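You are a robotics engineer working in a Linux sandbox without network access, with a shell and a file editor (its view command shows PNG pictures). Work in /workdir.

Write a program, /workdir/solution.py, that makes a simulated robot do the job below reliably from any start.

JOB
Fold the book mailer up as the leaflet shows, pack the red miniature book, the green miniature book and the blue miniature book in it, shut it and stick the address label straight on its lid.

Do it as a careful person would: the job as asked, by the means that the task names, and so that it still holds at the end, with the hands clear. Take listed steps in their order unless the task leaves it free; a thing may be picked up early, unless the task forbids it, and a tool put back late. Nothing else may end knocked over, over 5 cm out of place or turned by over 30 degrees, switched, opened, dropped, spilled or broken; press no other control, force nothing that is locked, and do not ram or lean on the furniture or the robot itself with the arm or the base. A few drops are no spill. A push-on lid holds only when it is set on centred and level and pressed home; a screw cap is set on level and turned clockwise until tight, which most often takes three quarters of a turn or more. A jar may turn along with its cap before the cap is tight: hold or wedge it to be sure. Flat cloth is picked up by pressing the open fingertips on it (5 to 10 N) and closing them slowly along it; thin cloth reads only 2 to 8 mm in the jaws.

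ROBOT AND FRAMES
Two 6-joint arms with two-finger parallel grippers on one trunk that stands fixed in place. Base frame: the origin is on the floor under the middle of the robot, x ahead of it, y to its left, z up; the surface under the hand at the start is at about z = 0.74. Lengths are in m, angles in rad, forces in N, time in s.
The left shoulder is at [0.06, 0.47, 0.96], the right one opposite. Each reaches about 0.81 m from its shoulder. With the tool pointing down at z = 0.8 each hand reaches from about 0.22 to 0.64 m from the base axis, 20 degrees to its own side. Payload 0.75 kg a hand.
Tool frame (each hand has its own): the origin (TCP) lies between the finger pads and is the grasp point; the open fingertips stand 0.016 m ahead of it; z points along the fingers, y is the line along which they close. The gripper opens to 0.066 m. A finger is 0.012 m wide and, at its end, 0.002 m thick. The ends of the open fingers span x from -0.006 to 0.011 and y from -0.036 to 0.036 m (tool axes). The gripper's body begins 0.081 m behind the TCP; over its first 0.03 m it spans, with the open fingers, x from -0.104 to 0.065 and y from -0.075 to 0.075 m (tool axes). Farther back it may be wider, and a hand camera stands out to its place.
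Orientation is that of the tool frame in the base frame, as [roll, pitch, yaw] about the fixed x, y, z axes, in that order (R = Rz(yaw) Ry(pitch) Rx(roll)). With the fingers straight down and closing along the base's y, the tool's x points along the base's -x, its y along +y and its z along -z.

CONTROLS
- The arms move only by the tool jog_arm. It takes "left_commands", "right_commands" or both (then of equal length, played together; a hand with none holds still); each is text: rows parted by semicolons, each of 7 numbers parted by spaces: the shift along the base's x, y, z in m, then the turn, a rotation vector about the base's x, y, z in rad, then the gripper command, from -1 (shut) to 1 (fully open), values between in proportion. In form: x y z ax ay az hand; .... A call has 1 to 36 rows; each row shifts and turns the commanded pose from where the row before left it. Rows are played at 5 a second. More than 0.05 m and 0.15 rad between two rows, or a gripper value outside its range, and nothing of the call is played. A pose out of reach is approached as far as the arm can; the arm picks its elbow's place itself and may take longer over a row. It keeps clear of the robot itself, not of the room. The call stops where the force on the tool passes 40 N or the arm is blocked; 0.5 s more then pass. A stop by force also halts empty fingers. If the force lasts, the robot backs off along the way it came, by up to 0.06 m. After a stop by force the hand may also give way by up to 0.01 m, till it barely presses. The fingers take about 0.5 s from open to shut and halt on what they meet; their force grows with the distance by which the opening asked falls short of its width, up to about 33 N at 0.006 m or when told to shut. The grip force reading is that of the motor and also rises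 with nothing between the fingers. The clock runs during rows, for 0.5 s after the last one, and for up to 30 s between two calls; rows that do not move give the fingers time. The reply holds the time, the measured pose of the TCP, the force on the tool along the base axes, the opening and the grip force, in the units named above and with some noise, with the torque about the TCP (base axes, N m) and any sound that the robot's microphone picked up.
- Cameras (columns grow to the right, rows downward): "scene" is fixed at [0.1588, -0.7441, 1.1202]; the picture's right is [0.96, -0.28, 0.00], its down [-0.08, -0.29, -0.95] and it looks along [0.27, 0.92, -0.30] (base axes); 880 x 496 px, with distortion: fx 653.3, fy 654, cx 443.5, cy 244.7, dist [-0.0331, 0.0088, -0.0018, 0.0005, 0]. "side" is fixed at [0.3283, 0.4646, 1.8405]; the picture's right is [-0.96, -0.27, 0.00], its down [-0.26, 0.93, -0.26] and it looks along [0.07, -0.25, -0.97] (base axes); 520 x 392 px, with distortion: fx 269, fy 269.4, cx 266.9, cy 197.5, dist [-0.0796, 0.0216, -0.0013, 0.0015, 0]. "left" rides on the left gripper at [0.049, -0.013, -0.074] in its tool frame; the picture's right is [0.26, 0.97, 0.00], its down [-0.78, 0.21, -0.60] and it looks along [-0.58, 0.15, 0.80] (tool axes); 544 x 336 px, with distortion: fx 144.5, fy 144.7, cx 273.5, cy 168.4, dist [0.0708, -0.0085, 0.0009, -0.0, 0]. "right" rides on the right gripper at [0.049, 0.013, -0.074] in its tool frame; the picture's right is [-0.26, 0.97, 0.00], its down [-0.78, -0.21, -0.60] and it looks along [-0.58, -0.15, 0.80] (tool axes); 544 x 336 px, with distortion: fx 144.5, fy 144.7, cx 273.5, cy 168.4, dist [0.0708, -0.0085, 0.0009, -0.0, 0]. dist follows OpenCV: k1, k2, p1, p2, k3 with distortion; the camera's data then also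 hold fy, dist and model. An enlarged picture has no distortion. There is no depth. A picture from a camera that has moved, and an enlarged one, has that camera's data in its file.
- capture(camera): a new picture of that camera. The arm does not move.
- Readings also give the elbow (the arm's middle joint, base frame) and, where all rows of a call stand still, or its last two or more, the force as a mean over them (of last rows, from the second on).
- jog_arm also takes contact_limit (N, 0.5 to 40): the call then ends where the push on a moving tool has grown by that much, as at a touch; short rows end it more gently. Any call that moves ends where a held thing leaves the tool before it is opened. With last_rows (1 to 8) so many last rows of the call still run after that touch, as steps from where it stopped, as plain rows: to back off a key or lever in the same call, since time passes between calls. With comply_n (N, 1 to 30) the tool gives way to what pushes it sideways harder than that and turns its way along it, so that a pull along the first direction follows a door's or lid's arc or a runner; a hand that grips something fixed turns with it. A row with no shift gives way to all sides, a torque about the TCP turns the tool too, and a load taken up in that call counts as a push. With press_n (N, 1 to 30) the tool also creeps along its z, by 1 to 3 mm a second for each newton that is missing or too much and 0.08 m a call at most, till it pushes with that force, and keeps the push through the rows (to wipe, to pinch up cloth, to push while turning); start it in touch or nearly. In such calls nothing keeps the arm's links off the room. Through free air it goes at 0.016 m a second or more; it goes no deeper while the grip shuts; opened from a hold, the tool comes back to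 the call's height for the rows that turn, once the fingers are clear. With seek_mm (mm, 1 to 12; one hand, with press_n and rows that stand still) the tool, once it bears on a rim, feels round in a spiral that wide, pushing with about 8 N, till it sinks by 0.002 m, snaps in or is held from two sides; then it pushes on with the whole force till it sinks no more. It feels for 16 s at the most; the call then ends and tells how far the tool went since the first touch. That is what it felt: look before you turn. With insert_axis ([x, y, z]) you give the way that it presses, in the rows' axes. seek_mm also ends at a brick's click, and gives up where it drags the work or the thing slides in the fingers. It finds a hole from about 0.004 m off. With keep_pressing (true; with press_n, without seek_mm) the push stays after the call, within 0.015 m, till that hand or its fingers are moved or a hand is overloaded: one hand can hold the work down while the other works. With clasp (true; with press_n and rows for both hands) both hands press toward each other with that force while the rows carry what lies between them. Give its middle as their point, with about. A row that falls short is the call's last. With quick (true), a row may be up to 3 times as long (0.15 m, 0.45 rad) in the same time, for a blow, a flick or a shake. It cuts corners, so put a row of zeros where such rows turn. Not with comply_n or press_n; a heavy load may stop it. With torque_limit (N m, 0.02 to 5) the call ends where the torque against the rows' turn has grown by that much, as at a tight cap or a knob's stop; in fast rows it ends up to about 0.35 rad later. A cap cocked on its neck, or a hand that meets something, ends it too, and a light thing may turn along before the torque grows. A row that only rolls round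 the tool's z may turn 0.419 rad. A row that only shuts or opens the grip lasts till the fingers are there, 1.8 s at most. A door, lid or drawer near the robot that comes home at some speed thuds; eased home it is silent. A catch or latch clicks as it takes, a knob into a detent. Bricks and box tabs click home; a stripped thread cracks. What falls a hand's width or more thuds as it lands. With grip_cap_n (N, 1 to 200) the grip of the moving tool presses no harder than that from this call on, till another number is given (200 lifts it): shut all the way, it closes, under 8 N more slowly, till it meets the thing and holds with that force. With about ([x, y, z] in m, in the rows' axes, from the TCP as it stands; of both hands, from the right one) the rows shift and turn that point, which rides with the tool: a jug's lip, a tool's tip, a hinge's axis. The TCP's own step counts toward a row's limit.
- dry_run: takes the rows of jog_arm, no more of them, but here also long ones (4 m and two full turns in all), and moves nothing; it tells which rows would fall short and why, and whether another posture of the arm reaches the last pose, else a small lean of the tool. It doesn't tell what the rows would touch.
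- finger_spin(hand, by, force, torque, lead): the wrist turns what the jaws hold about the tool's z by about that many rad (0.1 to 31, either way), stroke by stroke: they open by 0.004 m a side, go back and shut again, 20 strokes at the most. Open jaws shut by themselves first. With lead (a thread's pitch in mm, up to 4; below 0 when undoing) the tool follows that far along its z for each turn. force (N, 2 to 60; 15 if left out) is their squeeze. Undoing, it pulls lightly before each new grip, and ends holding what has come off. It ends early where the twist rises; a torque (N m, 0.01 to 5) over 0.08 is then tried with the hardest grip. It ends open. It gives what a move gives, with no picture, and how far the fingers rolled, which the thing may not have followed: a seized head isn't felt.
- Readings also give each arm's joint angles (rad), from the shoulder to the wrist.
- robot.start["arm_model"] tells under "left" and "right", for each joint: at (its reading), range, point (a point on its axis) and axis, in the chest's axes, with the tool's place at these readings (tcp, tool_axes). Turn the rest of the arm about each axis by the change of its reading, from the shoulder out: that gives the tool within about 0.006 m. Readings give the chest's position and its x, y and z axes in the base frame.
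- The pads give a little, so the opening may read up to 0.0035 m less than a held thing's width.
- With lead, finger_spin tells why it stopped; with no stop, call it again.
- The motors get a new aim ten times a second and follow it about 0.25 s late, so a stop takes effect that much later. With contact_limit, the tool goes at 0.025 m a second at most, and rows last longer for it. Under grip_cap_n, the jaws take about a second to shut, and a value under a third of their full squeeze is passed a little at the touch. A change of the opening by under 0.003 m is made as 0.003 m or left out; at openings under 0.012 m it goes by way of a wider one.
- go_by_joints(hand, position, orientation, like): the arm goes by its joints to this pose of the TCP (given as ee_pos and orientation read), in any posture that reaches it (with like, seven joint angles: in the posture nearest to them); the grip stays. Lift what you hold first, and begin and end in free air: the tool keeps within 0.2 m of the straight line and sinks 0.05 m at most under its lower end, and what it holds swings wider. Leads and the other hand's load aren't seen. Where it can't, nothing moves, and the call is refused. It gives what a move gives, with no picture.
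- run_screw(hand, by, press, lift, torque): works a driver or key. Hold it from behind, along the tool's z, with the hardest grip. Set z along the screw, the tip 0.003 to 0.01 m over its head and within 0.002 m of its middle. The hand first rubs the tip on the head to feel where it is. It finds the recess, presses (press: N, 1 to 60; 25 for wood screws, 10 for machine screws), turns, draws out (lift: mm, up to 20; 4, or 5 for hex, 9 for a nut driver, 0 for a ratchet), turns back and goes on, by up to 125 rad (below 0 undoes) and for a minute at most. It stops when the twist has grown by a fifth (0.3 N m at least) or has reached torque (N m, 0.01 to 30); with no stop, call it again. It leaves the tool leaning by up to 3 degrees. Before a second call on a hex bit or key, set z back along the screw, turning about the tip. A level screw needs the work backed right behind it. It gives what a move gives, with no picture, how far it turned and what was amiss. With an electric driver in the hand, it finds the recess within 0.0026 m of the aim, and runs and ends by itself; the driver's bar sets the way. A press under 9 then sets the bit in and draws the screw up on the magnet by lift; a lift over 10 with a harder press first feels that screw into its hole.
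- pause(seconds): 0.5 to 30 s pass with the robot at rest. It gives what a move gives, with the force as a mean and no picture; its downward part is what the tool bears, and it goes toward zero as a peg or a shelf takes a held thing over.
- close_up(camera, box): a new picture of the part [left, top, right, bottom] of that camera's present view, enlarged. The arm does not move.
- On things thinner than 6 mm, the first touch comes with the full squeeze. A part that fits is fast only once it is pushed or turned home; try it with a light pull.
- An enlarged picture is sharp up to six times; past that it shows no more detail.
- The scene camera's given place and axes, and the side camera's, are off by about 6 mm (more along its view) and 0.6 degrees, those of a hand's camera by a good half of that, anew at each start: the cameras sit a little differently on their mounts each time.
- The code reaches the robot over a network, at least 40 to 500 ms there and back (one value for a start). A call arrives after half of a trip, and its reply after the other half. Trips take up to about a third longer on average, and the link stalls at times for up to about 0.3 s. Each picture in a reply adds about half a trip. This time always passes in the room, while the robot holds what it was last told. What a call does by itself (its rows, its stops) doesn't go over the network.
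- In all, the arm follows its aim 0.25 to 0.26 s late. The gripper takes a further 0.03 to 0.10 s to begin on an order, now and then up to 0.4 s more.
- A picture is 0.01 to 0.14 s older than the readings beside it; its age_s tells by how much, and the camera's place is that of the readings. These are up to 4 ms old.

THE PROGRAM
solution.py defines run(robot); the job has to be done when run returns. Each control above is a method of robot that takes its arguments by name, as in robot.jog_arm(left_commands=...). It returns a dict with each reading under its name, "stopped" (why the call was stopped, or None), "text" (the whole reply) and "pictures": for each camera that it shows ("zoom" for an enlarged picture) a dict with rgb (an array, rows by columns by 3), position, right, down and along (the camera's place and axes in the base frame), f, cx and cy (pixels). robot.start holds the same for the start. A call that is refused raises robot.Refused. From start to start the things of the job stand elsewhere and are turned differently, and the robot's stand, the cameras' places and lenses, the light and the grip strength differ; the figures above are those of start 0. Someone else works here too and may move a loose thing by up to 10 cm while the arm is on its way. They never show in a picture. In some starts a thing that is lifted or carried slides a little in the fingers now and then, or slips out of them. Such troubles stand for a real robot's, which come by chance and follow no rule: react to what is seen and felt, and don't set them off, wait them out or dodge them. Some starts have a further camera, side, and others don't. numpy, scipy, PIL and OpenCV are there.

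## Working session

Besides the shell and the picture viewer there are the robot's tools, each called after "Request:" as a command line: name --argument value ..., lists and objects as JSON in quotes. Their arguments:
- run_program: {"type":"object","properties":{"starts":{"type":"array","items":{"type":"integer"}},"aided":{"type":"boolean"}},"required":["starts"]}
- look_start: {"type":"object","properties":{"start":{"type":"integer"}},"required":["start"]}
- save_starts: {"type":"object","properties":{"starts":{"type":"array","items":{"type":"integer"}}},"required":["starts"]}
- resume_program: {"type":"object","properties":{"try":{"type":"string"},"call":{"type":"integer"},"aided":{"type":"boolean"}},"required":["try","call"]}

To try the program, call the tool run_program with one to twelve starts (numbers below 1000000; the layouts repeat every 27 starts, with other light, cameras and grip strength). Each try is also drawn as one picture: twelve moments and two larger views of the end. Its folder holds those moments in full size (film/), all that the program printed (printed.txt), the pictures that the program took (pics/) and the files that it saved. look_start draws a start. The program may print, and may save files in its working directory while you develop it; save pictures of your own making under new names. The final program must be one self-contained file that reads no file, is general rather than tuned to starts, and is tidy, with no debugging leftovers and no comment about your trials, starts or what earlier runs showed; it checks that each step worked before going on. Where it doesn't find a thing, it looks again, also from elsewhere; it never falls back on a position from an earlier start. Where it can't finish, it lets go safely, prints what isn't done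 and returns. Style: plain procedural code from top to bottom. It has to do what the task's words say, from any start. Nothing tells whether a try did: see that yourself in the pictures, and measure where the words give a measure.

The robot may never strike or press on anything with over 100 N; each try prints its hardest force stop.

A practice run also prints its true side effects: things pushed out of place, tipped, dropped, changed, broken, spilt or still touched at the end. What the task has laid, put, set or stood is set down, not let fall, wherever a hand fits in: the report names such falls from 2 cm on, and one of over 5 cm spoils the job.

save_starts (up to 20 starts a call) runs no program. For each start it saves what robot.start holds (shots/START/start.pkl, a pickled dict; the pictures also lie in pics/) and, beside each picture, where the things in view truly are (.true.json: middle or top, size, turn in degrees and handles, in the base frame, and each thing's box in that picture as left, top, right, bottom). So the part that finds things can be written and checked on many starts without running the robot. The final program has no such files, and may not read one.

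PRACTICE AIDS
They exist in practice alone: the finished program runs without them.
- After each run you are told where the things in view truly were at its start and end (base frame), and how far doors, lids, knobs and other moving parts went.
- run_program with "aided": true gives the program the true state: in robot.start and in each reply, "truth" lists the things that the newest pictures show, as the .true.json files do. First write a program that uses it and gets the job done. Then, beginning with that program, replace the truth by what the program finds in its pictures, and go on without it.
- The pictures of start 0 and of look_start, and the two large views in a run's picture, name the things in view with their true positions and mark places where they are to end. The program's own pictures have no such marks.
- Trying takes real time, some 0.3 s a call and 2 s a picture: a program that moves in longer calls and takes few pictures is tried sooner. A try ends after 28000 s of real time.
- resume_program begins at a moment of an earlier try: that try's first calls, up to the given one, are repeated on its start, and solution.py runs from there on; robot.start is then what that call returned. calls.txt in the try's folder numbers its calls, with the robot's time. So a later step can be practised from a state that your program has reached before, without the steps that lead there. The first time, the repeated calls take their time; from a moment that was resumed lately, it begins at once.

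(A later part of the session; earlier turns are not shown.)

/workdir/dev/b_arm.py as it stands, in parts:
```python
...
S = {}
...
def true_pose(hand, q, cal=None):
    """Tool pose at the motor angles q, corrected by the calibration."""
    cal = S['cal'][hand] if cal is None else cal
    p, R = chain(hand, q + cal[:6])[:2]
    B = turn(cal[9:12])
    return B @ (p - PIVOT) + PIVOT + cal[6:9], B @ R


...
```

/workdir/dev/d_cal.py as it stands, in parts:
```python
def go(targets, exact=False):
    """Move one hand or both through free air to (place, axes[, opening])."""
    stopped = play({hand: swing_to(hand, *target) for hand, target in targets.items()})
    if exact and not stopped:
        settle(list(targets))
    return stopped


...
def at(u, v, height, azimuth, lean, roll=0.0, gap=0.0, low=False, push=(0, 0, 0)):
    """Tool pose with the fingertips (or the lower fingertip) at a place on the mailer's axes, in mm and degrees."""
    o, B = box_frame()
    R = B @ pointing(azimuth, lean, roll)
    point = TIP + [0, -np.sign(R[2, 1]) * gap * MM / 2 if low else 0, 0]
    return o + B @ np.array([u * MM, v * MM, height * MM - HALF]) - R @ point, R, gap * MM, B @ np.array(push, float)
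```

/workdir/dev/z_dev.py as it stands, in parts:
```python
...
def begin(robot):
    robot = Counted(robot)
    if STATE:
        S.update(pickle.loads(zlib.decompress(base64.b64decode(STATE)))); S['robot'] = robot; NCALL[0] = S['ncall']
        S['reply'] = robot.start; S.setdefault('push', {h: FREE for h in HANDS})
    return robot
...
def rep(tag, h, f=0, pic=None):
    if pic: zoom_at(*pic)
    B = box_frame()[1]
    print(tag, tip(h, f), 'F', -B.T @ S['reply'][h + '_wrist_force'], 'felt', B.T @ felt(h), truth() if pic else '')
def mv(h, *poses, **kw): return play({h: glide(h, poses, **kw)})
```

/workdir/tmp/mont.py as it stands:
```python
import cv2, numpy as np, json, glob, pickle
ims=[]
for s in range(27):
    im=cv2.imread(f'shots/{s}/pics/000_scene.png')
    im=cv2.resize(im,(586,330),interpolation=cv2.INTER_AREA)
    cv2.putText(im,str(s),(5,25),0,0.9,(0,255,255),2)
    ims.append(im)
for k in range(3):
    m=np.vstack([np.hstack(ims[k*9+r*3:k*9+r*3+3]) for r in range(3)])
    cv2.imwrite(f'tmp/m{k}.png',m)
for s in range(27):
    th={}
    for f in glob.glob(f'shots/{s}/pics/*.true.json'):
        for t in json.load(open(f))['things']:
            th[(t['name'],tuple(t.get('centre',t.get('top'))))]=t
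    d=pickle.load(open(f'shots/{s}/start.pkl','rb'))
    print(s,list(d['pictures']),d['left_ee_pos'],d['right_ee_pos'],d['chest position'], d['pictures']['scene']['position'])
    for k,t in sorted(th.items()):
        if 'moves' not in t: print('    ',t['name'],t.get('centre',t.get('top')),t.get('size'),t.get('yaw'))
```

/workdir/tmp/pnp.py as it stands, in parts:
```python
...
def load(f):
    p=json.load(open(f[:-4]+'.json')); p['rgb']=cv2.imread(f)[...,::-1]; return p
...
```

```bash
cd /workdir && cat dev/c_see.py dev/d_cal.py dev/z_dev.py build.py exp/e2.py last.sh
```

```text
# ---------------------------------------------------------------- the mailer's shape

HALF = 1.5 * MM


def make_panels():
    """The die-cut's panels, flat: u to the right, v toward the lid, in the card's middle plane."""
    panels = {}

    def add(name, parent, pivot, axis, outline):
        panels[name] = dict(parent=parent, pivot=np.array([*pivot, 0]) * MM, axis=np.array(axis, float),
                            outline=np.array(outline, float) * MM)

    def mirrored(half):
        return half + [(-u, v) for u, v in half[::-1]]

    notch = [(10.8 * np.cos(a), -114.3 + 11 * np.sin(a)) for a in np.radians([0, 30, 60, 88])]
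    corner = [(64.3 + 23 * np.sin(a), 248 + 23 * np.cos(a)) for a in np.radians([0, 22.5, 45, 67.5, 90])]
    add('base', None, (0, 0), (0, 0, 1), mirrored([(103.2, 51.5), (103.2, -51.5)]))
    add('front', 'base', (0, -51.5), (-1, 0, 0), mirrored([(100.2, -51.5), (100.2, -114.3)] + notch))
    add('back', 'base', (0, 51.5), (1, 0, 0), mirrored([(100.2, 114.6), (100.2, 51.5)]))
    add('lid', 'back', (0, 114.6), (1, 0, 0), mirrored([(92.3, 214.3), (92.3, 114.6)]))
    add('tuck', 'lid', (0, 214.3), (1, 0, 0), mirrored(corner + [(87.3, 214.3)]))
    ear = [(100, 112.6), (122.8, 111), (147.3, 96.7), (147.3, 59.3), (143.4, 55), (100, 54.2)]
    for side, s in SIDE.items():
        for name, parent, outline in [
                ('back ear', 'back', ear),
                ('front ear', 'front', [(u, -v) for u, v in ear[::-1]]),
                ('outer', 'base', [(103.2, 51.5), (110, 52.9), (166.4, 52.9), (166.4, -52.9), (110, -52.9), (103.2, -51.5)]),
                ('top', side + ' outer', [(166.4, 48.7), (173.1, 48.7), (173.1, -48.7), (166.4, -48.7)]),
                ('inner', side + ' top', [(173.1, 48.6), (234.2, 45.7), (234.2, -45.7), (173.1, -48.6)]),
                ('wing', 'lid', [(92.1, 207.8), (146, 188.8), (146, 160), (138.4, 148), (128.5, 135), (118.6, 126.3),
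                                 (110.2, 121.4), (100.2, 118.2), (92.1, 117.4)])]:
            add(side + ' ' + name, parent, (s * outline[0][0], 0), (0, -s, 0), [(s * u, v) for u, v in outline][::s])
    return panels


PANELS = make_panels()


def panel_frames(folds):
    """For each panel, the rotation and shift that take its flat points to where the folds put them."""
    frames = {}
    for name, panel in PANELS.items():
        R, t = frames.get(panel['parent'], (np.eye(3), np.zeros(3)))
        r = turn(panel['axis'] * np.radians(folds.get(name, 0.0)))
        frames[name] = (R @ r, t + R @ (panel['pivot'] - r @ panel['pivot']))
    return frames


def flat_outline():
    """Points along the flat blank's upper outer edge, with their outward normals."""
    points, normals = [], []
    shapes = [(p['outline'] / MM).astype('f4') for p in PANELS.values()]
    for shape in shapes:
        for a, b in zip(shape, np.roll(shape, -1, 0)):
            n = max(1, int(np.linalg.norm(b - a) / 3))
            out = unit([a[1] - b[1], b[0] - a[0]])
            for f in (np.arange(n) + 0.5) / n:
                x = a + f * (b - a)
                if all(cv2.pointPolygonTest(other, tuple(x + 4 * out), False) < 0 for other in shapes):
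                    points.append([*x * MM, HALF])
                    normals.append([*out, 0])
    return np.array(points), np.array(normals)


OUTLINE = flat_outline()

# ---------------------------------------------------------------- cameras


def pixels(pic, c):
    """Pixels of points given in the camera's axes."""
    x = c[..., :2] / np.maximum(c[..., 2:], 1e-3)
    if 'dist' in pic:
        k1, k2, p1, p2, _ = pic['dist']
        a, b = x[..., 0], x[..., 1]
        r2 = np.minimum(a * a + b * b, 5)
        k = 1 + k1 * r2 + k2 * r2 * r2
        x = np.stack([a * k + 2 * p1 * a * b + p2 * (r2 + 2 * a * a), b * k + p1 * (r2 + 2 * b * b) + 2 * p2 * a * b], -1)
    return x * [pic['f'], pic.get('fy', pic['f'])] + [pic['cx'], pic['cy']]


def given_pose(pic):
    U, _, V = np.linalg.svd(np.array([pic['right'], pic['down'], pic['along']]).T)
    return np.array(pic['position'], float), U @ V


def camera_pose(pic, cal=None):
    """Where the camera truly was, by the calibration."""
    name = pic['camera']
    cal = S['cal'][name] if cal is None else cal
    if name not in HANDS:
        p, R = given_pose(pic)
        return p + cal[:3], turn(cal[3:]) @ R
    p, R = true_pose(name, pic['q'], cal)
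    offset, axes = S['mount'][name]
    return p + R @ (offset + cal[12:15]), R @ turn(cal[15:18]) @ axes


def start_cameras(start):
    S['mount'] = {}
    for name, pic in start['pictures'].items():
        pic['camera'] = name
        if name in HANDS:
            p, R = given_pose(pic)
            P, Q = S['read'][name]
            S['mount'][name] = (Q.T @ (p - P), Q.T @ R)
            pic['q'] = S['q'][name]
        else:
            S['cal'][name] = np.zeros(6)


def look(name, box=None):
    if box is None:
        pic = S['robot'].capture(camera=name)['pictures'][name]
    else:
        pic = S['robot'].close_up(camera=name, box=[int(x) for x in box])['pictures']['zoom']
    pic['camera'] = name
    if name in HANDS:
        p, R = given_pose(pic)
        offset, axes = S['mount'][name]
        q = solve(name, p - R @ axes.T @ offset, R @ axes.T, S['q'][name])
        pic['q'] = S['q'][name] if q is None else q
    return pic


def sample(image, xy, outside=0.0):
    return map_coordinates(image, [xy[..., 1], xy[..., 0]], order=1, mode='constant', cval=outside)


def from_above(pic, image, x, y, z, outside=0.0):
    """The image's values at the level points (x, y, z)."""
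    p, R = camera_pose(pic)
    c = (np.stack([x, y, np.full_like(x, z)], -1) - p) @ R
    return np.where(c[..., 2] > 0.35 * np.linalg.norm(c, axis=-1), sample(image, pixels(pic, c), outside), outside)

# ---------------------------------------------------------------- finding the flat blank


def blank_guess(pics):
    """Place and turn of the flat blank, by matching its silhouette on the table."""
    cell = 4 * MM
    x, y = np.meshgrid(np.arange(-0.1, 0.85, cell), np.arange(-0.55, 0.65, cell))
    total = np.zeros(x.shape, 'f4')
    for pic in pics:
        rgb = cv2.GaussianBlur(pic['rgb'].astype('f4'), (0, 0), 1)
        warm = (rgb[..., 0] - rgb[..., 1]) / (rgb[..., 0] + rgb[..., 1] + 20)
        score = np.clip((warm - 0.035) / 0.04, -1, 1) * np.clip((rgb.max(2) - 35) / 30, 0, 1)
        total += from_above(pic, score, x, y, TABLE + 2 * HALF)
    best = (-np.inf, None)
    size = 75
    for yaw in np.radians(np.arange(-180, 180, 3)):
        shape = np.zeros((2 * size + 1, 2 * size + 1), 'u1')
        for panel in PANELS.values():
            corners = panel['outline'] @ about_z(yaw)[:2, :2].T / cell + size
            cv2.fillPoly(shape, [np.round(corners * 16).astype('i4')], 1, shift=4)
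        template = 2.0 * shape - cv2.dilate(shape, np.ones((13, 13)))
        _, value, _, at = cv2.minMaxLoc(cv2.matchTemplate(total, template.astype('f4'), cv2.TM_CCORR))
        if value > best[0]:
            best = (value, np.array([x[0, at[0] + size], y[at[1] + size, 0], yaw]))
    return best[1]


def box_frame(place=None):
    x, y, yaw = S['box'] if place is None else place
    return np.array([x, y, TABLE + HALF]), about_z(yaw)


def fit_blank(pic, p, R, reach):
    """The camera's pose over the flat blank from its outline: pose, information matrix, points used."""
    rgb = cv2.GaussianBlur(pic['rgb'].astype('f4'), (0, 0), 0.7)
    card = rgb[..., 0] - 0.4 * (rgb[..., 1] + rgb[..., 2])
    dark = cv2.dilate(cv2.erode((rgb.max(2) < 38).astype('u1'), np.ones((5, 5))), np.ones((9, 9))).astype('f4')
    points, normals = OUTLINE
    rows = np.arange(len(points))
    if reach > 0:
        warm = np.clip((rgb[..., 0] - rgb[..., 1]) / (rgb[..., 0] + rgb[..., 1] + 20) / 0.04 - 0.9, -1, 1) * (1 - dark)
        warm = cv2.GaussianBlur(warm, (0, 0), pic['f'] / 100)
        pairs = np.stack([points - 8 * MM * normals, points + 8 * MM * normals])[:, ::3] - p
        grid = np.radians(np.arange(-reach, reach + 0.1, 1.5))
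        swings = Rotation.from_rotvec(np.stack(np.meshgrid(grid, grid, grid), -1).reshape(-1, 3)).as_matrix()
        c = pairs[:, None] @ (swings @ R)
        values = sample(warm, pixels(pic, c)) * (c[..., 2] > 0.02)
        R = swings[(values[0] - values[1]).sum(1).argmax()] @ R
    moved = np.zeros(6)
    prior = np.diag([1 / 0.01 ** 2] * 3 + [1 / 0.03 ** 2] * 3)
    for span in (12, 10, 8, 7, 5, 4, 3, 3):
        c = (points - p) @ R
        x = pixels(pic, c)
        along = unit(pixels(pic, c + cross(normals, UP) @ R * MM) - x + 1e-9)
        across = along[:, ::-1] * [-1, 1]
        across *= np.sign(((pixels(pic, c + normals @ R * MM) - x) * across).sum(1))[:, None]
        steps = np.arange(-span - 1, span + 1.1, 0.5)
        line = x[:, None] + steps[None, :, None] * across[:, None]
        profile = sample(card, line, np.nan)
        drop = np.nan_to_num(profile[:, :-2] - profile[:, 2:]) * (1 - sample(dark, line[:, 1:-1], 1))
        i = drop[:, 1:-1].argmax(1) + 1
        a, b, d = drop[rows, i - 1], drop[rows, i], drop[rows, i + 1]
        miss = steps[i + 1] + 0.5 * np.clip(0.5 * (a - d) / (a - 2 * b + d - 1e-6), -1, 1)
        good = (b > 6) & (c[:, 2] > 0.02) & (c[:, 2] > 0.4 * np.linalg.norm(c, axis=1))
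        J = np.stack([((pixels(pic, (points - p - e[:3]) @ (turn(e[3:]) @ R)) - x) * across).sum(1) / 1e-5
                      for e in np.eye(6) * 1e-5], 1)
        step = np.zeros(6)
        for scale in (1, 0.7, 0.5, 0.35, 0.25, 0.2, 0.2):
            w = good / (1 + ((miss - J @ step) / (span * scale)) ** 2) ** 2
            step = np.linalg.solve((J.T * w) @ J + prior * span / 3, (J.T * w) @ miss - prior @ moved * span / 3)
        moved += step
        p, R = p + step[:3], turn(step[3:]) @ R
    return dict(pic=pic, p=p, R=R, info=(J.T * w) @ J, used=int((w > 0.3).sum()), seen=int(good.sum()))


def sight_blank(pic, place, reach):
    """Fit the flat blank in a picture, starting from its supposed place."""
    o, B = box_frame(place)
    p, R = camera_pose(pic)
    return fit_blank(pic, B.T @ (p - o), B.T @ R, reach)


ARM_SPREAD = np.r_[np.radians([0.6, 0.5, 0.6, 2.5, 2.0, 2.0]), [4 * MM] * 3, np.radians([0.25, 0.25, 0.4]),
                   [4 * MM] * 3, np.radians([0.3] * 3)]
FIXED_SPREAD = np.r_[[8 * MM] * 3, np.radians([0.6] * 3)]


def calibrate(sights):
    """Adjust the arms', the cameras' and the blank's places to all sights; returns each sight's misfit."""
    names = list(S['cal'])
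    spread = np.concatenate([ARM_SPREAD if n in HANDS else FIXED_SPREAD for n in names])
    cuts = np.cumsum([len(S['cal'][n]) for n in names])[:-1]
    floor = np.diag([0.4 * MM] * 3 + [np.radians(0.08)] * 3) ** 2
    weights = [np.linalg.cholesky(np.linalg.inv(np.linalg.inv(s['info'] + np.eye(6)) + floor)).T for s in sights]

    def misfits(x):
        cal = dict(zip(names, np.split(x[3:] * spread, cuts)))
        o, B = box_frame(x[:3] * 0.01)
        out = []
        for sight, weight in zip(sights, weights):
            p, R = camera_pose(sight['pic'], cal[sight['pic']['camera']])
            out.append(weight @ np.r_[sight['p'] - B.T @ (p - o), turn_of(sight['R'] @ R.T @ B)])
        return np.array(out)

    def residuals(x):
        m = misfits(x)
        size = np.linalg.norm(m, axis=1, keepdims=True) + 1e-9
        return np.r_[(m * np.sqrt(np.log1p((size / 5) ** 2)) * 5 / size).ravel(), x[3:]]

    x = np.r_[S['box'] / 0.01, np.concatenate([S['cal'][n] for n in names]) / spread]
    x = least_squares(lambda x: np.r_[misfits(x).ravel(), x[3:]], x, method='lm', xtol=1e-4, max_nfev=400).x
    if np.linalg.norm(misfits(x), axis=1).max() > 5:
        x = least_squares(residuals, x, method='lm', xtol=1e-4, max_nfev=1500).x
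    S['box'] = x[:3] * 0.01
    S['cal'].update(zip(names, np.split(x[3:] * spread, cuts)))
    return np.linalg.norm(misfits(x), axis=1)


def go(targets, exact=False):
    """Move one hand or both through free air to (place, axes[, opening])."""
    stopped = play({hand: swing_to(hand, *target) for hand, target in targets.items()})
    if exact and not stopped:
        settle(list(targets))
    return stopped


def mirror(hand, u, v, z, azimuth, lean, roll):
    """A tool pose given for the right hand in base axes, mirrored for the left."""
    s = SIDE[hand]
    return np.array([u, v * s, z]), pointing(azimuth * s, lean, roll * s)


def survey(robot):
    """Find the blank and calibrate the arms and cameras on it."""
    start_arms(robot)
    start_cameras(robot.start)
    pics = robot.start['pictures']
    S['box'] = blank_guess([pic for name, pic in pics.items() if name != 'left'])
    sights = [sight_blank(pics['right'], S['box'], 7.5)]
    for hand in ('left', 'right'):
        jump(hand, posture(hand, *mirror(hand, 0.33, -0.22, 0.96, 40, 5, 0)))
    sights += [sight_blank(look(name), S['box'], 7.5) for name in pics]
    print([(s['used'], s['seen']) for s in sights], calibrate(sights).round(1))
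    for view in [(0.30, -0.15, 0.88, 90, 30, 0), (0.42, -0.16, 0.86, 120, 25, 60), (0.44, -0.14, 0.88, 80, 5, -70),
                 (0.33, -0.12, 0.87, 0, 25, -50), (0.30, -0.16, 0.85, 50, 0, 10)]:
        go({hand: mirror(hand, view[0], view[1] + SIDE[hand] * np.clip(S['box'][1], -0.04, 0.04), *view[2:]) for hand in HANDS})
        sights += [sight_blank(look(hand), S['box'], 3) for hand in HANDS]
        m = calibrate(sights)
    print([(s['used'], s['seen']) for s in sights], m.round(1))
    S['sights'] = sights



def at(u, v, height, azimuth, lean, roll=0.0, gap=0.0, low=False, push=(0, 0, 0)):
    """Tool pose with the fingertips (or the lower fingertip) at a place on the mailer's axes, in mm and degrees."""
    o, B = box_frame()
    R = B @ pointing(azimuth, lean, roll)
    point = TIP + [0, -np.sign(R[2, 1]) * gap * MM / 2 if low else 0, 0]
    return o + B @ np.array([u * MM, v * MM, height * MM - HALF]) - R @ point, R, gap * MM, B @ np.array(push, float)


import pickle, base64, time, zlib
np.set_printoptions(precision=1, suppress=True, linewidth=200)
NCALL = [0]
class Counted:
    def __init__(self, robot): self.r = robot; self.start = robot.start; self.Refused = robot.Refused
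    def __getattr__(self, name):
        f = getattr(self.r, name)
        def call(**kw):
            NCALL[0] += 1
            out = f(**kw)
            if out.get('truth'): S['truth'] = out['truth']
            t = [l for l in out['text'].split('\n') if 'sound' in l or 'click' in l or 'heard' in l]
            if t: print('   SOUND', NCALL[0], t)
            return out
        return call
def checkpoint(name):
    d = {k: v for k, v in S.items() if k not in ('robot', 'sights', 'reply', 'truth')}
    d['ncall'] = NCALL[0]
    pickle.dump(d, open('ck_%s.pkl' % name, 'wb')); print('CK', name, 'call', NCALL[0], 't', S['reply']['clock'])
def begin(robot):
    robot = Counted(robot)
    if STATE:
        S.update(pickle.loads(zlib.decompress(base64.b64decode(STATE)))); S['robot'] = robot; NCALL[0] = S['ncall']
        S['reply'] = robot.start; S.setdefault('push', {h: FREE for h in HANDS})
    return robot
SHORT = {'front wall': 'F', 'back wall': 'B', 'lid': 'L', 'right front ear': 'RFe', 'right back ear': 'RBe', 'left front ear': 'LFe', 'left back ear': 'LBe',
         'right outer wall': 'Ro', 'right wall top': 'Rt', 'right inner wall': 'Ri', 'left outer wall': 'Lo', 'left wall top': 'Lt', 'left inner wall': 'Li', 'right lid wing': 'Rw', 'left lid wing': 'Lw'}
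def truth():
    o = []
    for t in S.get('truth', []):
        if 'now' in t and abs(t['now']) > 0.5: o.append('%s=%d' % (SHORT.get(t['name'][12:], t['name'][12:]), t['now']))
        if t['name'] == 'book mailer': o.append('box %s %d t%d' % (','.join('%d' % round(x * 1000) for x in t['centre']), t['yaw'], t['tilt']))
    return ' '.join(sorted(o))
def tip(hand, finger=0):
    p, R = true_pose(hand, S['q'][hand]); o, B = box_frame()
    x = B.T @ (p + R @ (TIP + [0, finger * S['reply'][hand + '_finger_gap'] / 2, 0]) - o) / MM; x[2] += 1.5
    return x
def zoom_at(name, x, size=0.12):
    o, B = box_frame(); pic = S['pic0'][name]
    if name in HANDS: pic = dict(pic, q=S['q'][name])
    p, R = camera_pose(pic); c = (o + B @ (np.array(x) * MM) - p) @ R; m = pixels(pic, c); w = size * pic['f'] / c[2]; h = w * pic['size'][0] / pic['size'][1]
    w = min(w, pic['size'][1] / 2 - 1); h = min(h, pic['size'][0] / 2 - 1)
    m = np.clip(m, [w, h], [pic['size'][1] - w, pic['size'][0] - h])
    return look(name, [m[0] - w, m[1] - h, m[0] + w, m[1] + h])
def keep_pics(start):
    S['pic0'] = {n: dict({k: v for k, v in p.items() if k != 'rgb'}, size=p['rgb'].shape) for n, p in start['pictures'].items()}
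def rep(tag, h, f=0, pic=None):
    if pic: zoom_at(*pic)
    B = box_frame()[1]
    print(tag, tip(h, f), 'F', -B.T @ S['reply'][h + '_wrist_force'], 'felt', B.T @ felt(h), truth() if pic else '')
def mv(h, *poses, **kw): return play({h: glide(h, poses, **kw)})
import sys,glob,base64,zlib,re
# build.py exp.py [checkpoint.pkl]
parts=[open(f).read() for f in sorted(glob.glob('dev/[a-y]_*.py'))]
st=''
if len(sys.argv)>2:
    import pickle
    st=base64.b64encode(zlib.compress(open(sys.argv[2],'rb').read())).decode(); print('resume call',pickle.load(open(sys.argv[2],'rb'))['ncall'])
src=''.join(parts)+open('dev/z_dev.py').read()+'\nSTATE=%r\n'%st+open(sys.argv[1]).read()
compile(src,'solution.py','exec'); open('solution.py','w').write(src)
def run(robot):
    robot=begin(robot)
    if not STATE:
        survey(robot); keep_pics(robot.start); checkpoint('cal')
    go({'right':at(60,0,30,160,25),'left':at(-245,-25,30,0,40,90,25,True)},True)
    mv('right',at(60,0,5,160,25),at(60,0,4.5,160,25,push=(0,0,-18))); rep('hold','right',0)
    f=-np.sign(true_pose('left',S['q']['left'])[1][2,1])
    L=lambda u,w,*F: at(u,-25,w,0,40,90,25,True,F)
    mv('left',L(-242,3,0,0,0),L(-242,1.5,0,0,-3)); rep('down','left',f,('left',[-235,-25,10],0.05))
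    for a in ((-234,1.5,1,0,-3),(-234,1.5,4,0,-3),(-234,1.5,7,0,-2),(-234,2,5,0,0),(-234,5,4,0,1),(-234,10,4,0,1),(-231,20,3,0,1),(-224,35,3,0,1),(-210,50,2,0,1),(-190,60,1,0,1)):
        mv('left',L(*a)); rep(a,'left',f,('left',[a[0],-25,a[1]+5],0.05))
    mv('left',L(-250,70,0,0,0)); rep('off','left',f,('side',[-215,-25,20],0.12))
#!/bin/bash
# last.sh cols width [glob] : montage of the newest run's pictures
d=$(ls -dt runs/*/|head -1); python3 mont.py $1 $2 $(ls $d/pics/*${3:-zoom}.png | tail -${4:-99}); echo $d
```

View /workdir/start0/pics/000_scene.png

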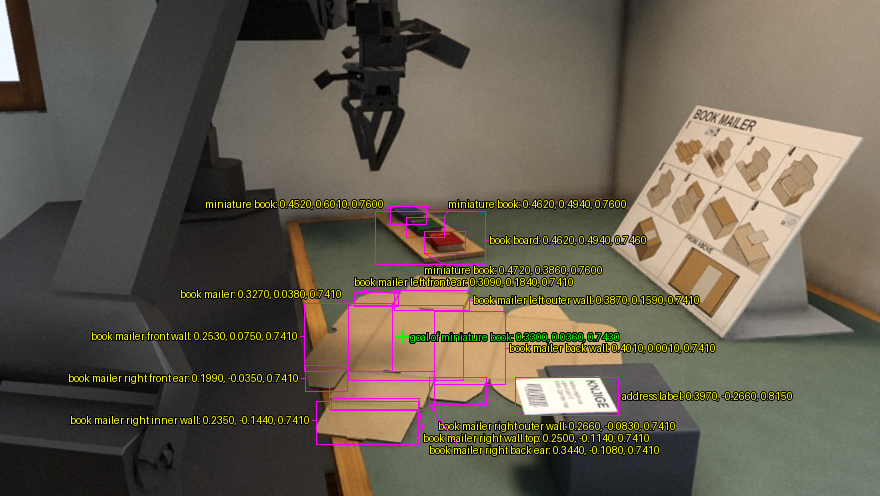

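View /workdir/start0/pics/000_side.png

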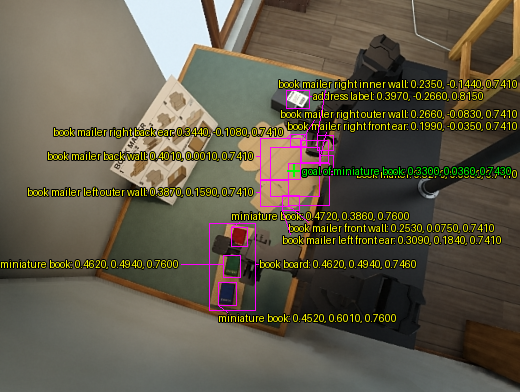

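```bash
cd /workdir && ls runs/009_start15 runs/009_start15/film runs/009_start15/pics | head -80; cat runs/009_start15/printed.txt; cat shots/15/pics/000_side.true.json 2>/dev/null | head -c 3000; ls shots/15 shots/15/pics; ls pics
```

```text
runs/009_start15:
calls.txt
film
film.png
pics
printed.txt
solution.py

runs/009_start15/film:
00_0s.png
01_5s.png
02_10s.png
03_20s.png
04_26s.png
05_31s.png
06_45s.png
07_50s.png
08_56s.png
09_62s.png
10_67s.png
11_68s.png

runs/009_start15/pics:
026_right.json
026_right.png
036_zoom.json
036_zoom.png
038_zoom.json
038_zoom.png
040_zoom.json
040_zoom.png
043_zoom.json
043_zoom.png
045_zoom.json
045_zoom.png
047_zoom.json
047_zoom.png
050_zoom.json
050_zoom.png
052_zoom.json
052_zoom.png
054_zoom.json
054_zoom.png
057_zoom.json
057_zoom.png
059_zoom.json
059_zoom.png
061_zoom.json
061_zoom.png
hold [61.6 -0.9  4.1] F [  3.3  -1.4 -21.6] felt [ 1.  -0.9 -9.2] 
down [-242.3  -23.9    1.8] F [  7.4   7.8 -18.4] felt [-0.5 -0.5 -0.5] box 338,37,741 -91 t0
(-234, 1.5, 1, 0, -3) [-242.   -23.6    1.7] F [ 19.7  11.6 -26.4] felt [  7.3   2.1 -10.6] box 338,37,741 -91 t0
(-234, 1.5, 4, 0, -3) [-239.9  -23.     2. ] F [ 5.5  1.5 -1.1] felt [ 8.7  1.3 -9.3] box 338,36,741 -91 t0
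(-234, 1.5, 7, 0, -2) [-232.6  -24.8    2.3] F [12.5  7.3 -6.9] felt [ 6.9  0.4 -3.5] box 338,36,741 -91 t0
(-234, 2, 5, 0, 0) [-232.5  -23.1    2.3] F [10.4  0.4  0.6] felt [ 5.2  0.5 -1.9] box 338,36,741 -90 t0
(-234, 5, 4, 0, 1) [-232.4  -22.5    3.8] F [ 6.1 -6.4 10.9] felt [ 3.2 -0.8  0.2] Lo=0 box 338,36,741 -90 t0
(-234, 10, 4, 0, 1) [-229.7  -24.5   12.1] F [-0.  -6.7  8.8] felt [ 3.  -0.1 -1.6] Li=1 Lt=0 box 338,36,741 -90 t0
(-231, 20, 3, 0, 1) [-222.6  -28.2   21.8] F [-1.8 -4.1  9.6] felt [ 0.1  0.3 -0. ] Li=1 Lt=0 box 338,36,741 -90 t0
(-224, 35, 3, 0, 1) [-213.8  -26.8   39.5] F [ 0.9 -0.8  6.3] felt [-1.2 -0.5  1.1] Li=1 Lt=0 box 338,36,741 -90 t0
(-210, 50, 2, 0, 1) [-203.4  -24.9   51.5] F [1.8 0.2 6.9] felt [ 0.1 -0.2 -1.3] Li=1 Lt=0 box 338,36,741 -90 t0
(-190, 60, 1, 0, 1) [-185.7  -26.2   61.3] F [0.8 0.5 6.1] felt [-1.9 -1.3  2. ] Li=1 Lt=0 box 338,36,741 -90 t0
off [-249.2  -26.6   69.2] F [-2.6 -8.6  7.5] felt [-0.6 -0.5 -0.3] Li=0 Lt=0 box 338,36,741 -90 t0
{"time_s": 0.0, "things": [{"name": "book mailer", "centre": [0.338, 0.037, 0.741], "size": [0.206, 0.103, 0.003], "yaw": -91.0, "tilt": 0, "foot_top_z": [0.74, 0.743], "box": [245, 154, 280, 205]}, {"name": "miniature book", "centre": [0.586, 0.341, 0.76], "size": [0.054, 0.078, 0.016], "yaw": 4.0, "tilt": 0, "foot_top_z": [0.752, 0.768], "box": [222, 253, 240, 276]}, {"name": "book mailer inside", "top": [0.342, 0.036, 0.743], "size": [0.162, 0.076], "yaw": -91.0}, {"name": "miniature book", "centre": [0.572, 0.448, 0.76], "size": [0.054, 0.078, 0.016], "yaw": 7.0, "tilt": 0, "foot_top_z": [0.752, 0.768], "box": [232, 279, 252, 299]}, {"name": "miniature book", "centre": [0.559, 0.555, 0.76], "size": [0.054, 0.078, 0.016], "yaw": 10.0, "tilt": 0, "foot_top_z": [0.752, 0.768], "box": [244, 298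, 264, 322]}, {"name": "address label", "centre": [0.358, -0.263, 0.815], "size": [0.06, 0.08, 0.0], "yaw": -94.0, "tilt": 0, "foot_top_z": [0.814, 0.816], "box": [223, 103, 246, 121]}, {"name": "book mailer back wall", "centre": [0.422, 0.036, 0.741], "moves": "turns", "axis": [-0.01, -1.0, 0.0], "pivot": [0.39, 0.036, 0.741], "now": -0.0, "shut_open": [90.0, 0.0], "box": [230, 161, 258, 208]}, {"name": "book mailer right outer wall", "centre": [0.337, -0.098, 0.741], "moves": "turns", "axis": [-1.0, 0.01, 0.0], "pivot": [0.337, -0.067, 0.741], "now": -0.0, "shut_open": [90.0, 0.0], "box": [243, 140, 266, 160]}, {"name": "book mailer front wall", "centre": [0.256, 0.037, 0.741], "moves": "turns", "axis": [0.01, 1.0, 0.0], "pivot": [0.287, 0.037, 0.741], "now": 0.0, "shut_open": [90.0, 0.0], "box": [266, 149, 295, 197]}, {"name": "book mailer right back ear", "centre": [0.419, -0.087, 0.741], "handles": [[0.415, -0.104, 0.741]], "moves": "turns", "axis": [-1.0, 0.01, 0.0], "pivot": [0.421, -0.064, 0.741], "now": 0.0, "shut_open": [90.0, 0.0], "box": [230, 157, 244, 165]}, {"name": "book mailer right front ear", "centre": [0.256, -0.085, 0.741], "handles": [[0.259, -0.102, 0.741]], "moves": "turns", "axis": [-1.0, 0.01, 0.0], "pivot": [0.254, -0.063, 0.741], "now": -0.0, "shut_open": [90.0, 0.0], "box": [263, 141, 279, 152]}, {"name": "book mailer right wall top", "centre": [0.337, -0.133, 0.741], "moves": "turns", "axis": [-1.0, 0.01, 0.0], "pivot": [0.337, -0.13, 0.741], "now": -0.0, "shut_open": [90.0, 0.0]}, {"name": "book mailer lid", "centre": [0.503, 0.035, 0.741], "moves": "turns", "axis": [-0.01, -1.0, 0.0], "pivot": [0.453, 0.035, 0.741], "now": -0.0, "shut_open": [90.0, 0.0], "box": [210, 168, 245, 215]}, {"name": "book mailer right inner wall", "centre": [0.336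, -0.167, 0.741], "handles": [[0.336, -0.191, 0.741]], "moves": "turns", "axis": [-1.0, 0.01, 0.0], "pivot": [0.337, -0.137, 0.741], "now": -0.0, "shut_open": [90.0, 0.0]}, {"name": "book mailer right lid wing", "centre": [0.502, -0.08, 0.741], "handles": [[0.511, -0.103, 0.741]], "moves": "turns", "axis": [-1.0, 0.01, 0.0], "pivot": [0.5, -0.057, 0.741], "now": 0.0, "shut_open": [90.0, 0.0shots/15:
pics
start.pkl

shots/15/pics:
000_left.json
000_left.png
000_left.true.json
000_right.json
000_right.png
000_right.true.json
000_scene.json
000_scene.png
000_scene.true.json
000_side.json
000_side.png
000_side.true.json
```

```bash
cd /workdir && python3 - <<'E'
import json,glob
seen={}
for f in glob.glob('shots/15/pics/*.true.json'):
    for t in json.load(open(f))['things']:
        seen[t['name']]=t
for k,t in seen.items():
    print({a:b for a,b in t.items() if a!='box'})
E
ls runs/003_start0/pics runs/004_start0/pics runs/005_start0/pics tmp | head -120
```

```text
{'name': 'book mailer', 'centre': [0.338, 0.037, 0.741], 'size': [0.206, 0.103, 0.003], 'yaw': -91.0, 'tilt': 0, 'foot_top_z': [0.74, 0.743]}
{'name': 'miniature book', 'centre': [0.559, 0.555, 0.76], 'size': [0.054, 0.078, 0.016], 'yaw': 10.0, 'tilt': 0, 'foot_top_z': [0.752, 0.768]}
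{'name': 'book mailer inside', 'top': [0.342, 0.036, 0.743], 'size': [0.162, 0.076], 'yaw': -91.0}
{'name': 'address label', 'centre': [0.358, -0.263, 0.815], 'size': [0.06, 0.08, 0.0], 'yaw': -94.0, 'tilt': 0, 'foot_top_z': [0.814, 0.816]}
{'name': 'book mailer back wall', 'centre': [0.422, 0.036, 0.741], 'moves': 'turns', 'axis': [-0.01, -1.0, 0.0], 'pivot': [0.39, 0.036, 0.741], 'now': -0.0, 'shut_open': [90.0, 0.0]}
{'name': 'book mailer right outer wall', 'centre': [0.337, -0.098, 0.741], 'moves': 'turns', 'axis': [-1.0, 0.01, 0.0], 'pivot': [0.337, -0.067, 0.741], 'now': -0.0, 'shut_open': [90.0, 0.0]}
{'name': 'book mailer front wall', 'centre': [0.256, 0.037, 0.741], 'moves': 'turns', 'axis': [0.01, 1.0, 0.0], 'pivot': [0.287, 0.037, 0.741], 'now': 0.0, 'shut_open': [90.0, 0.0]}
{'name': 'book mailer right back ear', 'centre': [0.419, -0.087, 0.741], 'handles': [[0.415, -0.104, 0.741]], 'moves': 'turns', 'axis': [-1.0, 0.01, 0.0], 'pivot': [0.421, -0.064, 0.741], 'now': 0.0, 'shut_open': [90.0, 0.0]}
{'name': 'book mailer right front ear', 'centre': [0.256, -0.085, 0.741], 'handles': [[0.259, -0.102, 0.741]], 'moves': 'turns', 'axis': [-1.0, 0.01, 0.0], 'pivot': [0.254, -0.063, 0.741], 'now': -0.0, 'shut_open': [90.0, 0.0]}
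{'name': 'book mailer right wall top', 'centre': [0.337, -0.133, 0.741], 'moves': 'turns', 'axis': [-1.0, 0.01, 0.0], 'pivot': [0.337, -0.13, 0.741], 'now': -0.0, 'shut_open': [90.0, 0.0]}
{'name': 'book mailer lid', 'centre': [0.503, 0.035, 0.741], 'moves': 'turns', 'axis': [-0.01, -1.0, 0.0], 'pivot': [0.453, 0.035, 0.741], 'now': -0.0, 'shut_open': [90.0, 0.0]}
{'name': 'book mailer right inner wall', 'centre': [0.336, -0.167, 0.741], 'handles': [[0.336, -0.191, 0.741]], 'moves': 'turns', 'axis': [-1.0, 0.01, 0.0], 'pivot': [0.337, -0.137, 0.741], 'now': -0.0, 'shut_open': [90.0, 0.0]}
{'name': 'book mailer right lid wing', 'centre': [0.502, -0.08, 0.741], 'handles': [[0.511, -0.103, 0.741]], 'moves': 'turns', 'axis': [-1.0, 0.01, 0.0], 'pivot': [0.5, -0.057, 0.741], 'now': 0.0, 'shut_open': [90.0, 0.0]}
{'name': 'book mailer left outer wall', 'centre': [0.34, 0.172, 0.741], 'moves': 'turns', 'axis': [1.0, -0.01, 0.0], 'pivot': [0.339, 0.14, 0.741], 'now': -0.0, 'shut_open': [90.0, 0.0]}
runs/003_start0/pics:
000_left.json
000_left.png
000_right.json
000_right.png
000_scene.json
000_scene.png
000_side.json
000_side.png
001_zoom.json
001_zoom.png
002_zoom.json
002_zoom.png
003_zoom.json
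003_zoom.png
004_zoom.json
004_zoom.png
005_zoom.json
005_zoom.png
006_zoom.json
006_zoom.png
007_zoom.json
007_zoom.png
008_zoom.json
008_zoom.png
009_zoom.json
009_zoom.png
010_zoom.json
010_zoom.png

runs/004_start0/pics:
000_left.json
000_left.png
000_right.json
000_right.png
000_scene.json
000_scene.png
000_side.json
000_side.png
001_zoom.json
001_zoom.png
002_zoom.json
002_zoom.png
003_zoom.json
003_zoom.png
004_zoom.json
004_zoom.png
005_zoom.json
005_zoom.png
007_zoom.json
007_zoom.png
008_zoom.json
008_zoom.png
009_zoom.json
009_zoom.png
010_zoom.json
010_zoom.png
011_zoom.json
011_zoom.png

runs/005_start0/pics:
000_left.json
000_left.png
000_right.json
000_right.png
000_scene.json
000_scene.png
000_side.json
000_side.png
087_right.json
087_right.png
089_right.json
089_right.png
092_right.json
092_right.png
094_right.json
094_right.png
097_right.json
097_right.png
099_right.json
099_right.png
126_zoom.json
126_zoom.png
127_right.json
127_right.png

tmp:
a.png
cal.pkl
cal.py
cal2.py
d0.png
d1.png
d2.png
d3.png
d4.png
d5.png
d6.png
fr.py
geo.py
kin.py
m0.png
m1.png
m2.png
mont.py
pnp.py
rect_raw.png
```

```bash
cd /workdir && python3 mont.py 2 900 runs/003_start0/pics/00[1-6]_zoom.png; cat mont.py
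```

```text
import cv2,sys,numpy as np
# usage: mont.py cols width files...
cols=int(sys.argv[1]); W=int(sys.argv[2]); fs=sys.argv[3:]
ims=[]
for f in fs:
    im=cv2.imread(f); im=cv2.resize(im,(W,int(W*im.shape[0]/im.shape[1])),interpolation=cv2.INTER_AREA if W<im.shape[1] else cv2.INTER_CUBIC)
    cv2.putText(im,f.split('/')[-1][:-4],(4,16),0,0.5,(0,255,255),1); ims.append(im)
H=max(i.shape[0] for i in ims)
ims=[np.vstack([i,np.zeros((H-i.shape[0],W,3),'u1')]) for i in ims]
while len(ims)%cols: ims.append(np.zeros((H,W,3),'u1'))
cv2.imwrite('tmp/a.png',np.vstack([np.hstack(ims[i:i+cols]) for i in range(0,len(ims),cols)]))
```

View /workdir/tmp/a.png

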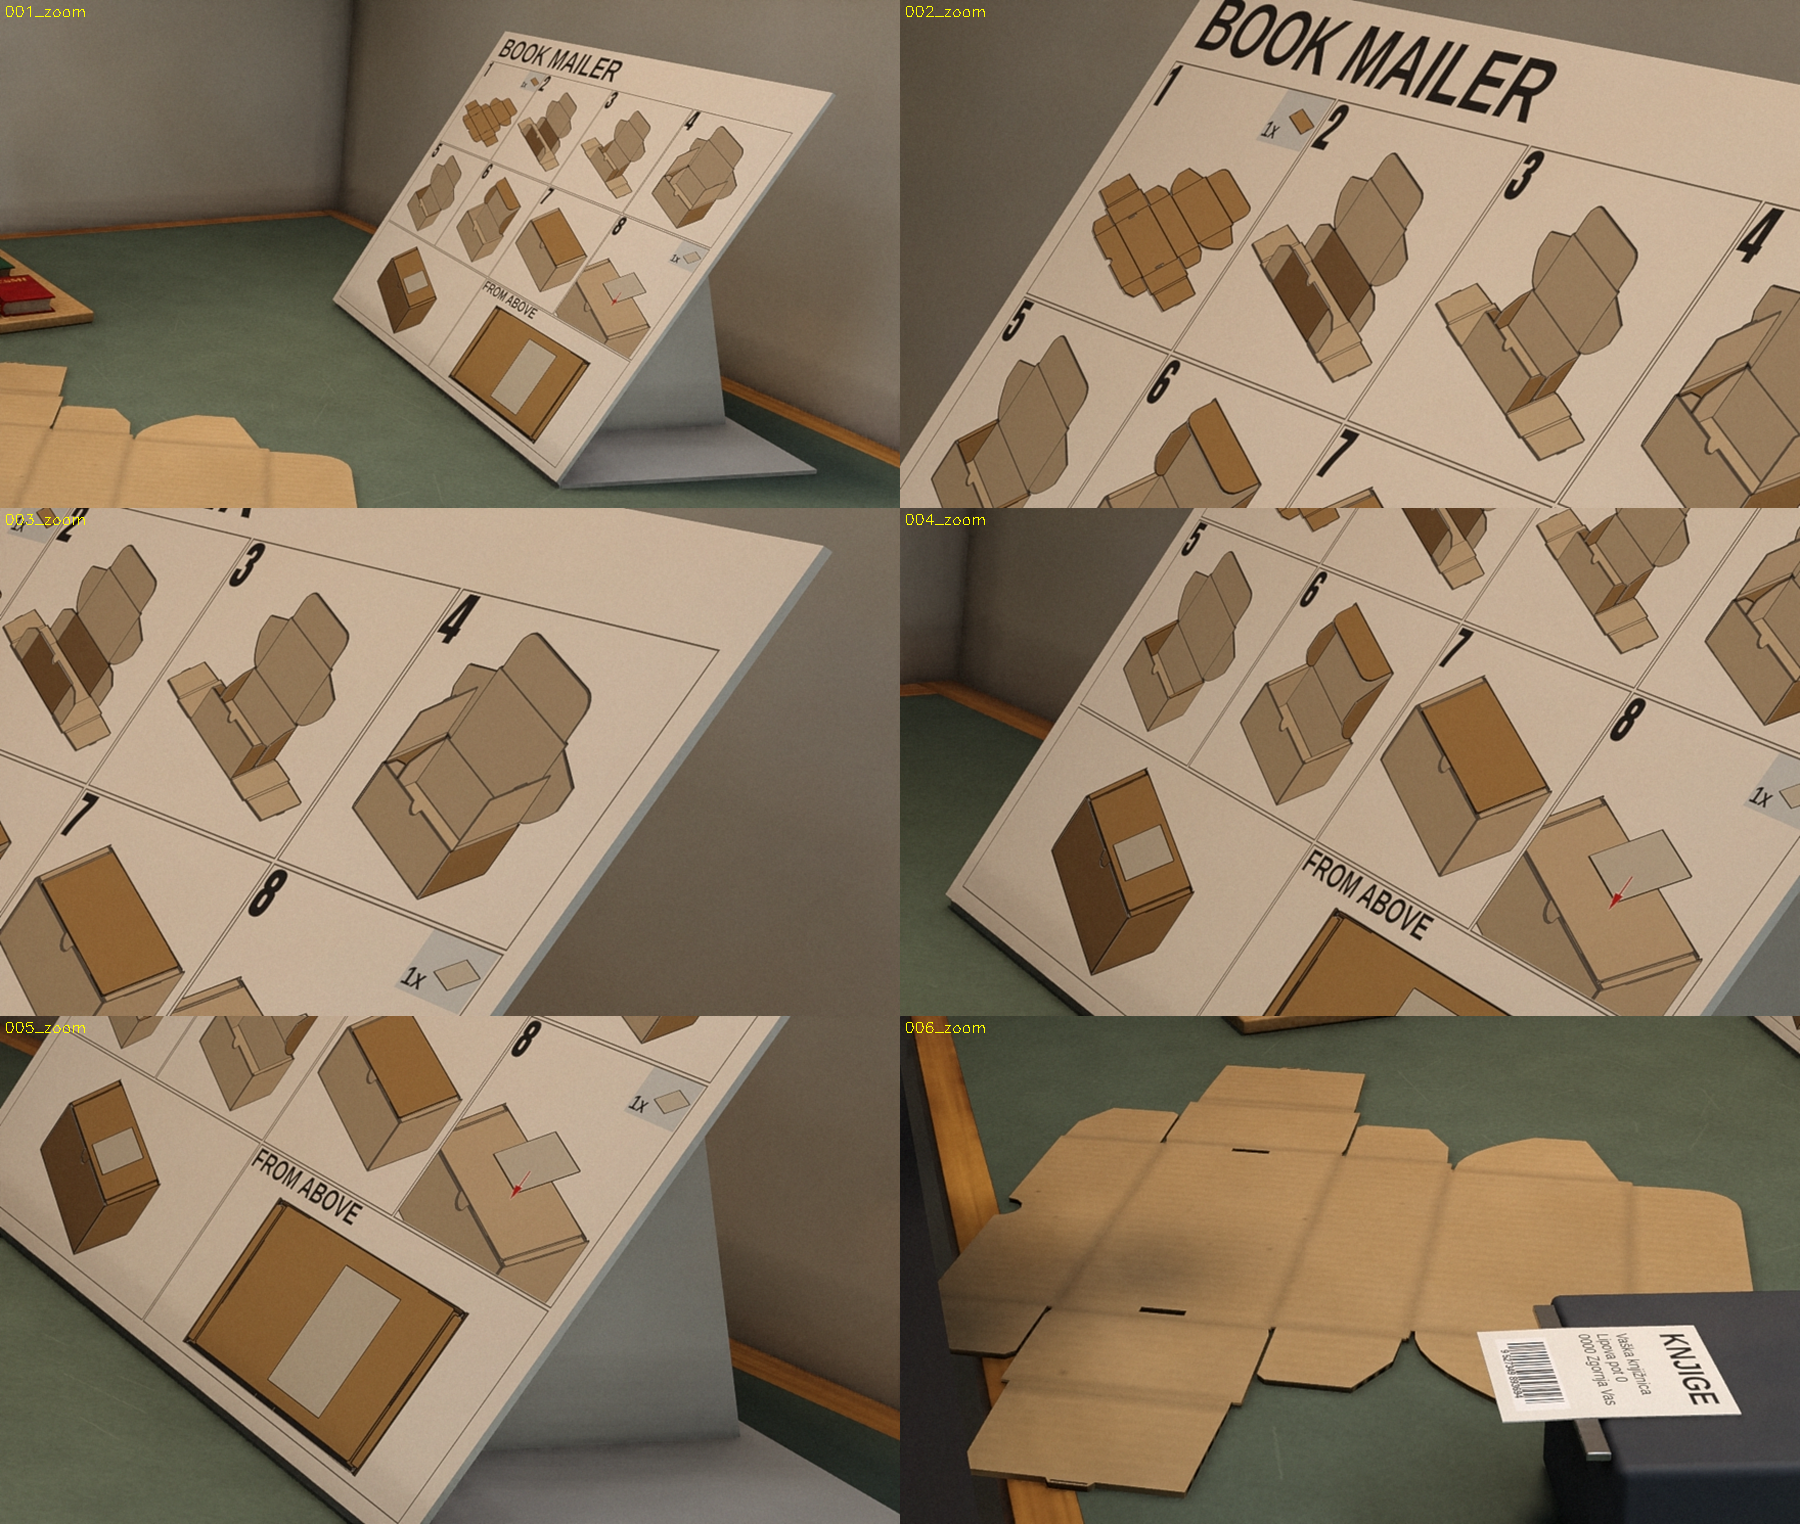

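```bash
cd /workdir && sed -i "s/if 'now' in t and abs(t\['now'\]) > 0.5: o.append('%s=%d'/if 'now' in t and abs(t['now']) > 0.15: o.append('%s=%.1f'/" dev/z_dev.py && cat > exp/e3.py <<'E'
def run(robot):
    robot=begin(robot)
    go({'right':at(60,0,30,160,25),'left':at(-245,-25,30,0,40,90,25,True)},True)
    mv('right',at(60,0,5,160,25),at(60,0,4.5,160,25,push=(0,0,-22)))
    f=-np.sign(true_pose('left',S['q']['left'])[1][2,1])
    L=lambda u,w,*F: at(u,-25,w,0,40,90,25,True,F)
    for N,speed in ((3,0.1),(7,0.1),(11,0.1),(7,0.03)):
        mv('left',L(-240,12,0,0,0),L(-240,3,0,0,0),L(-240,1.8,0,0,-1),L(-240,1.8,0,0,-1),L(-234,1.8,7,0,-1),L(-234,1.8,7,0,-1),L(-234,1.8,N,0,-1)); rep(('in',N,speed),'left',f,('left',[-235,-25,10],0.05))
        mv('left',L(-234,25,N,0,1),speed=speed); rep('up','left',f,('left',[-228,-25,20],0.07))
        mv('left',L(-255,30,0,0,0),L(-255,70,0,0,0),speed=0.1); rep('off','left',f,('side',[-190,-25,10],0.1))
        mv('left',L(-215,70,0,0,0),L(-222,4,0,0,0),L(-222,4,0,0,-4),L(-222,15,0,0,0),speed=0.1); rep('flat','left',f,('side',[-190,-25,10],0.1))
E
python3 build.py exp/e3.py runs/008_start15/ck_cal.pkl
```

```text
resume call 21
```

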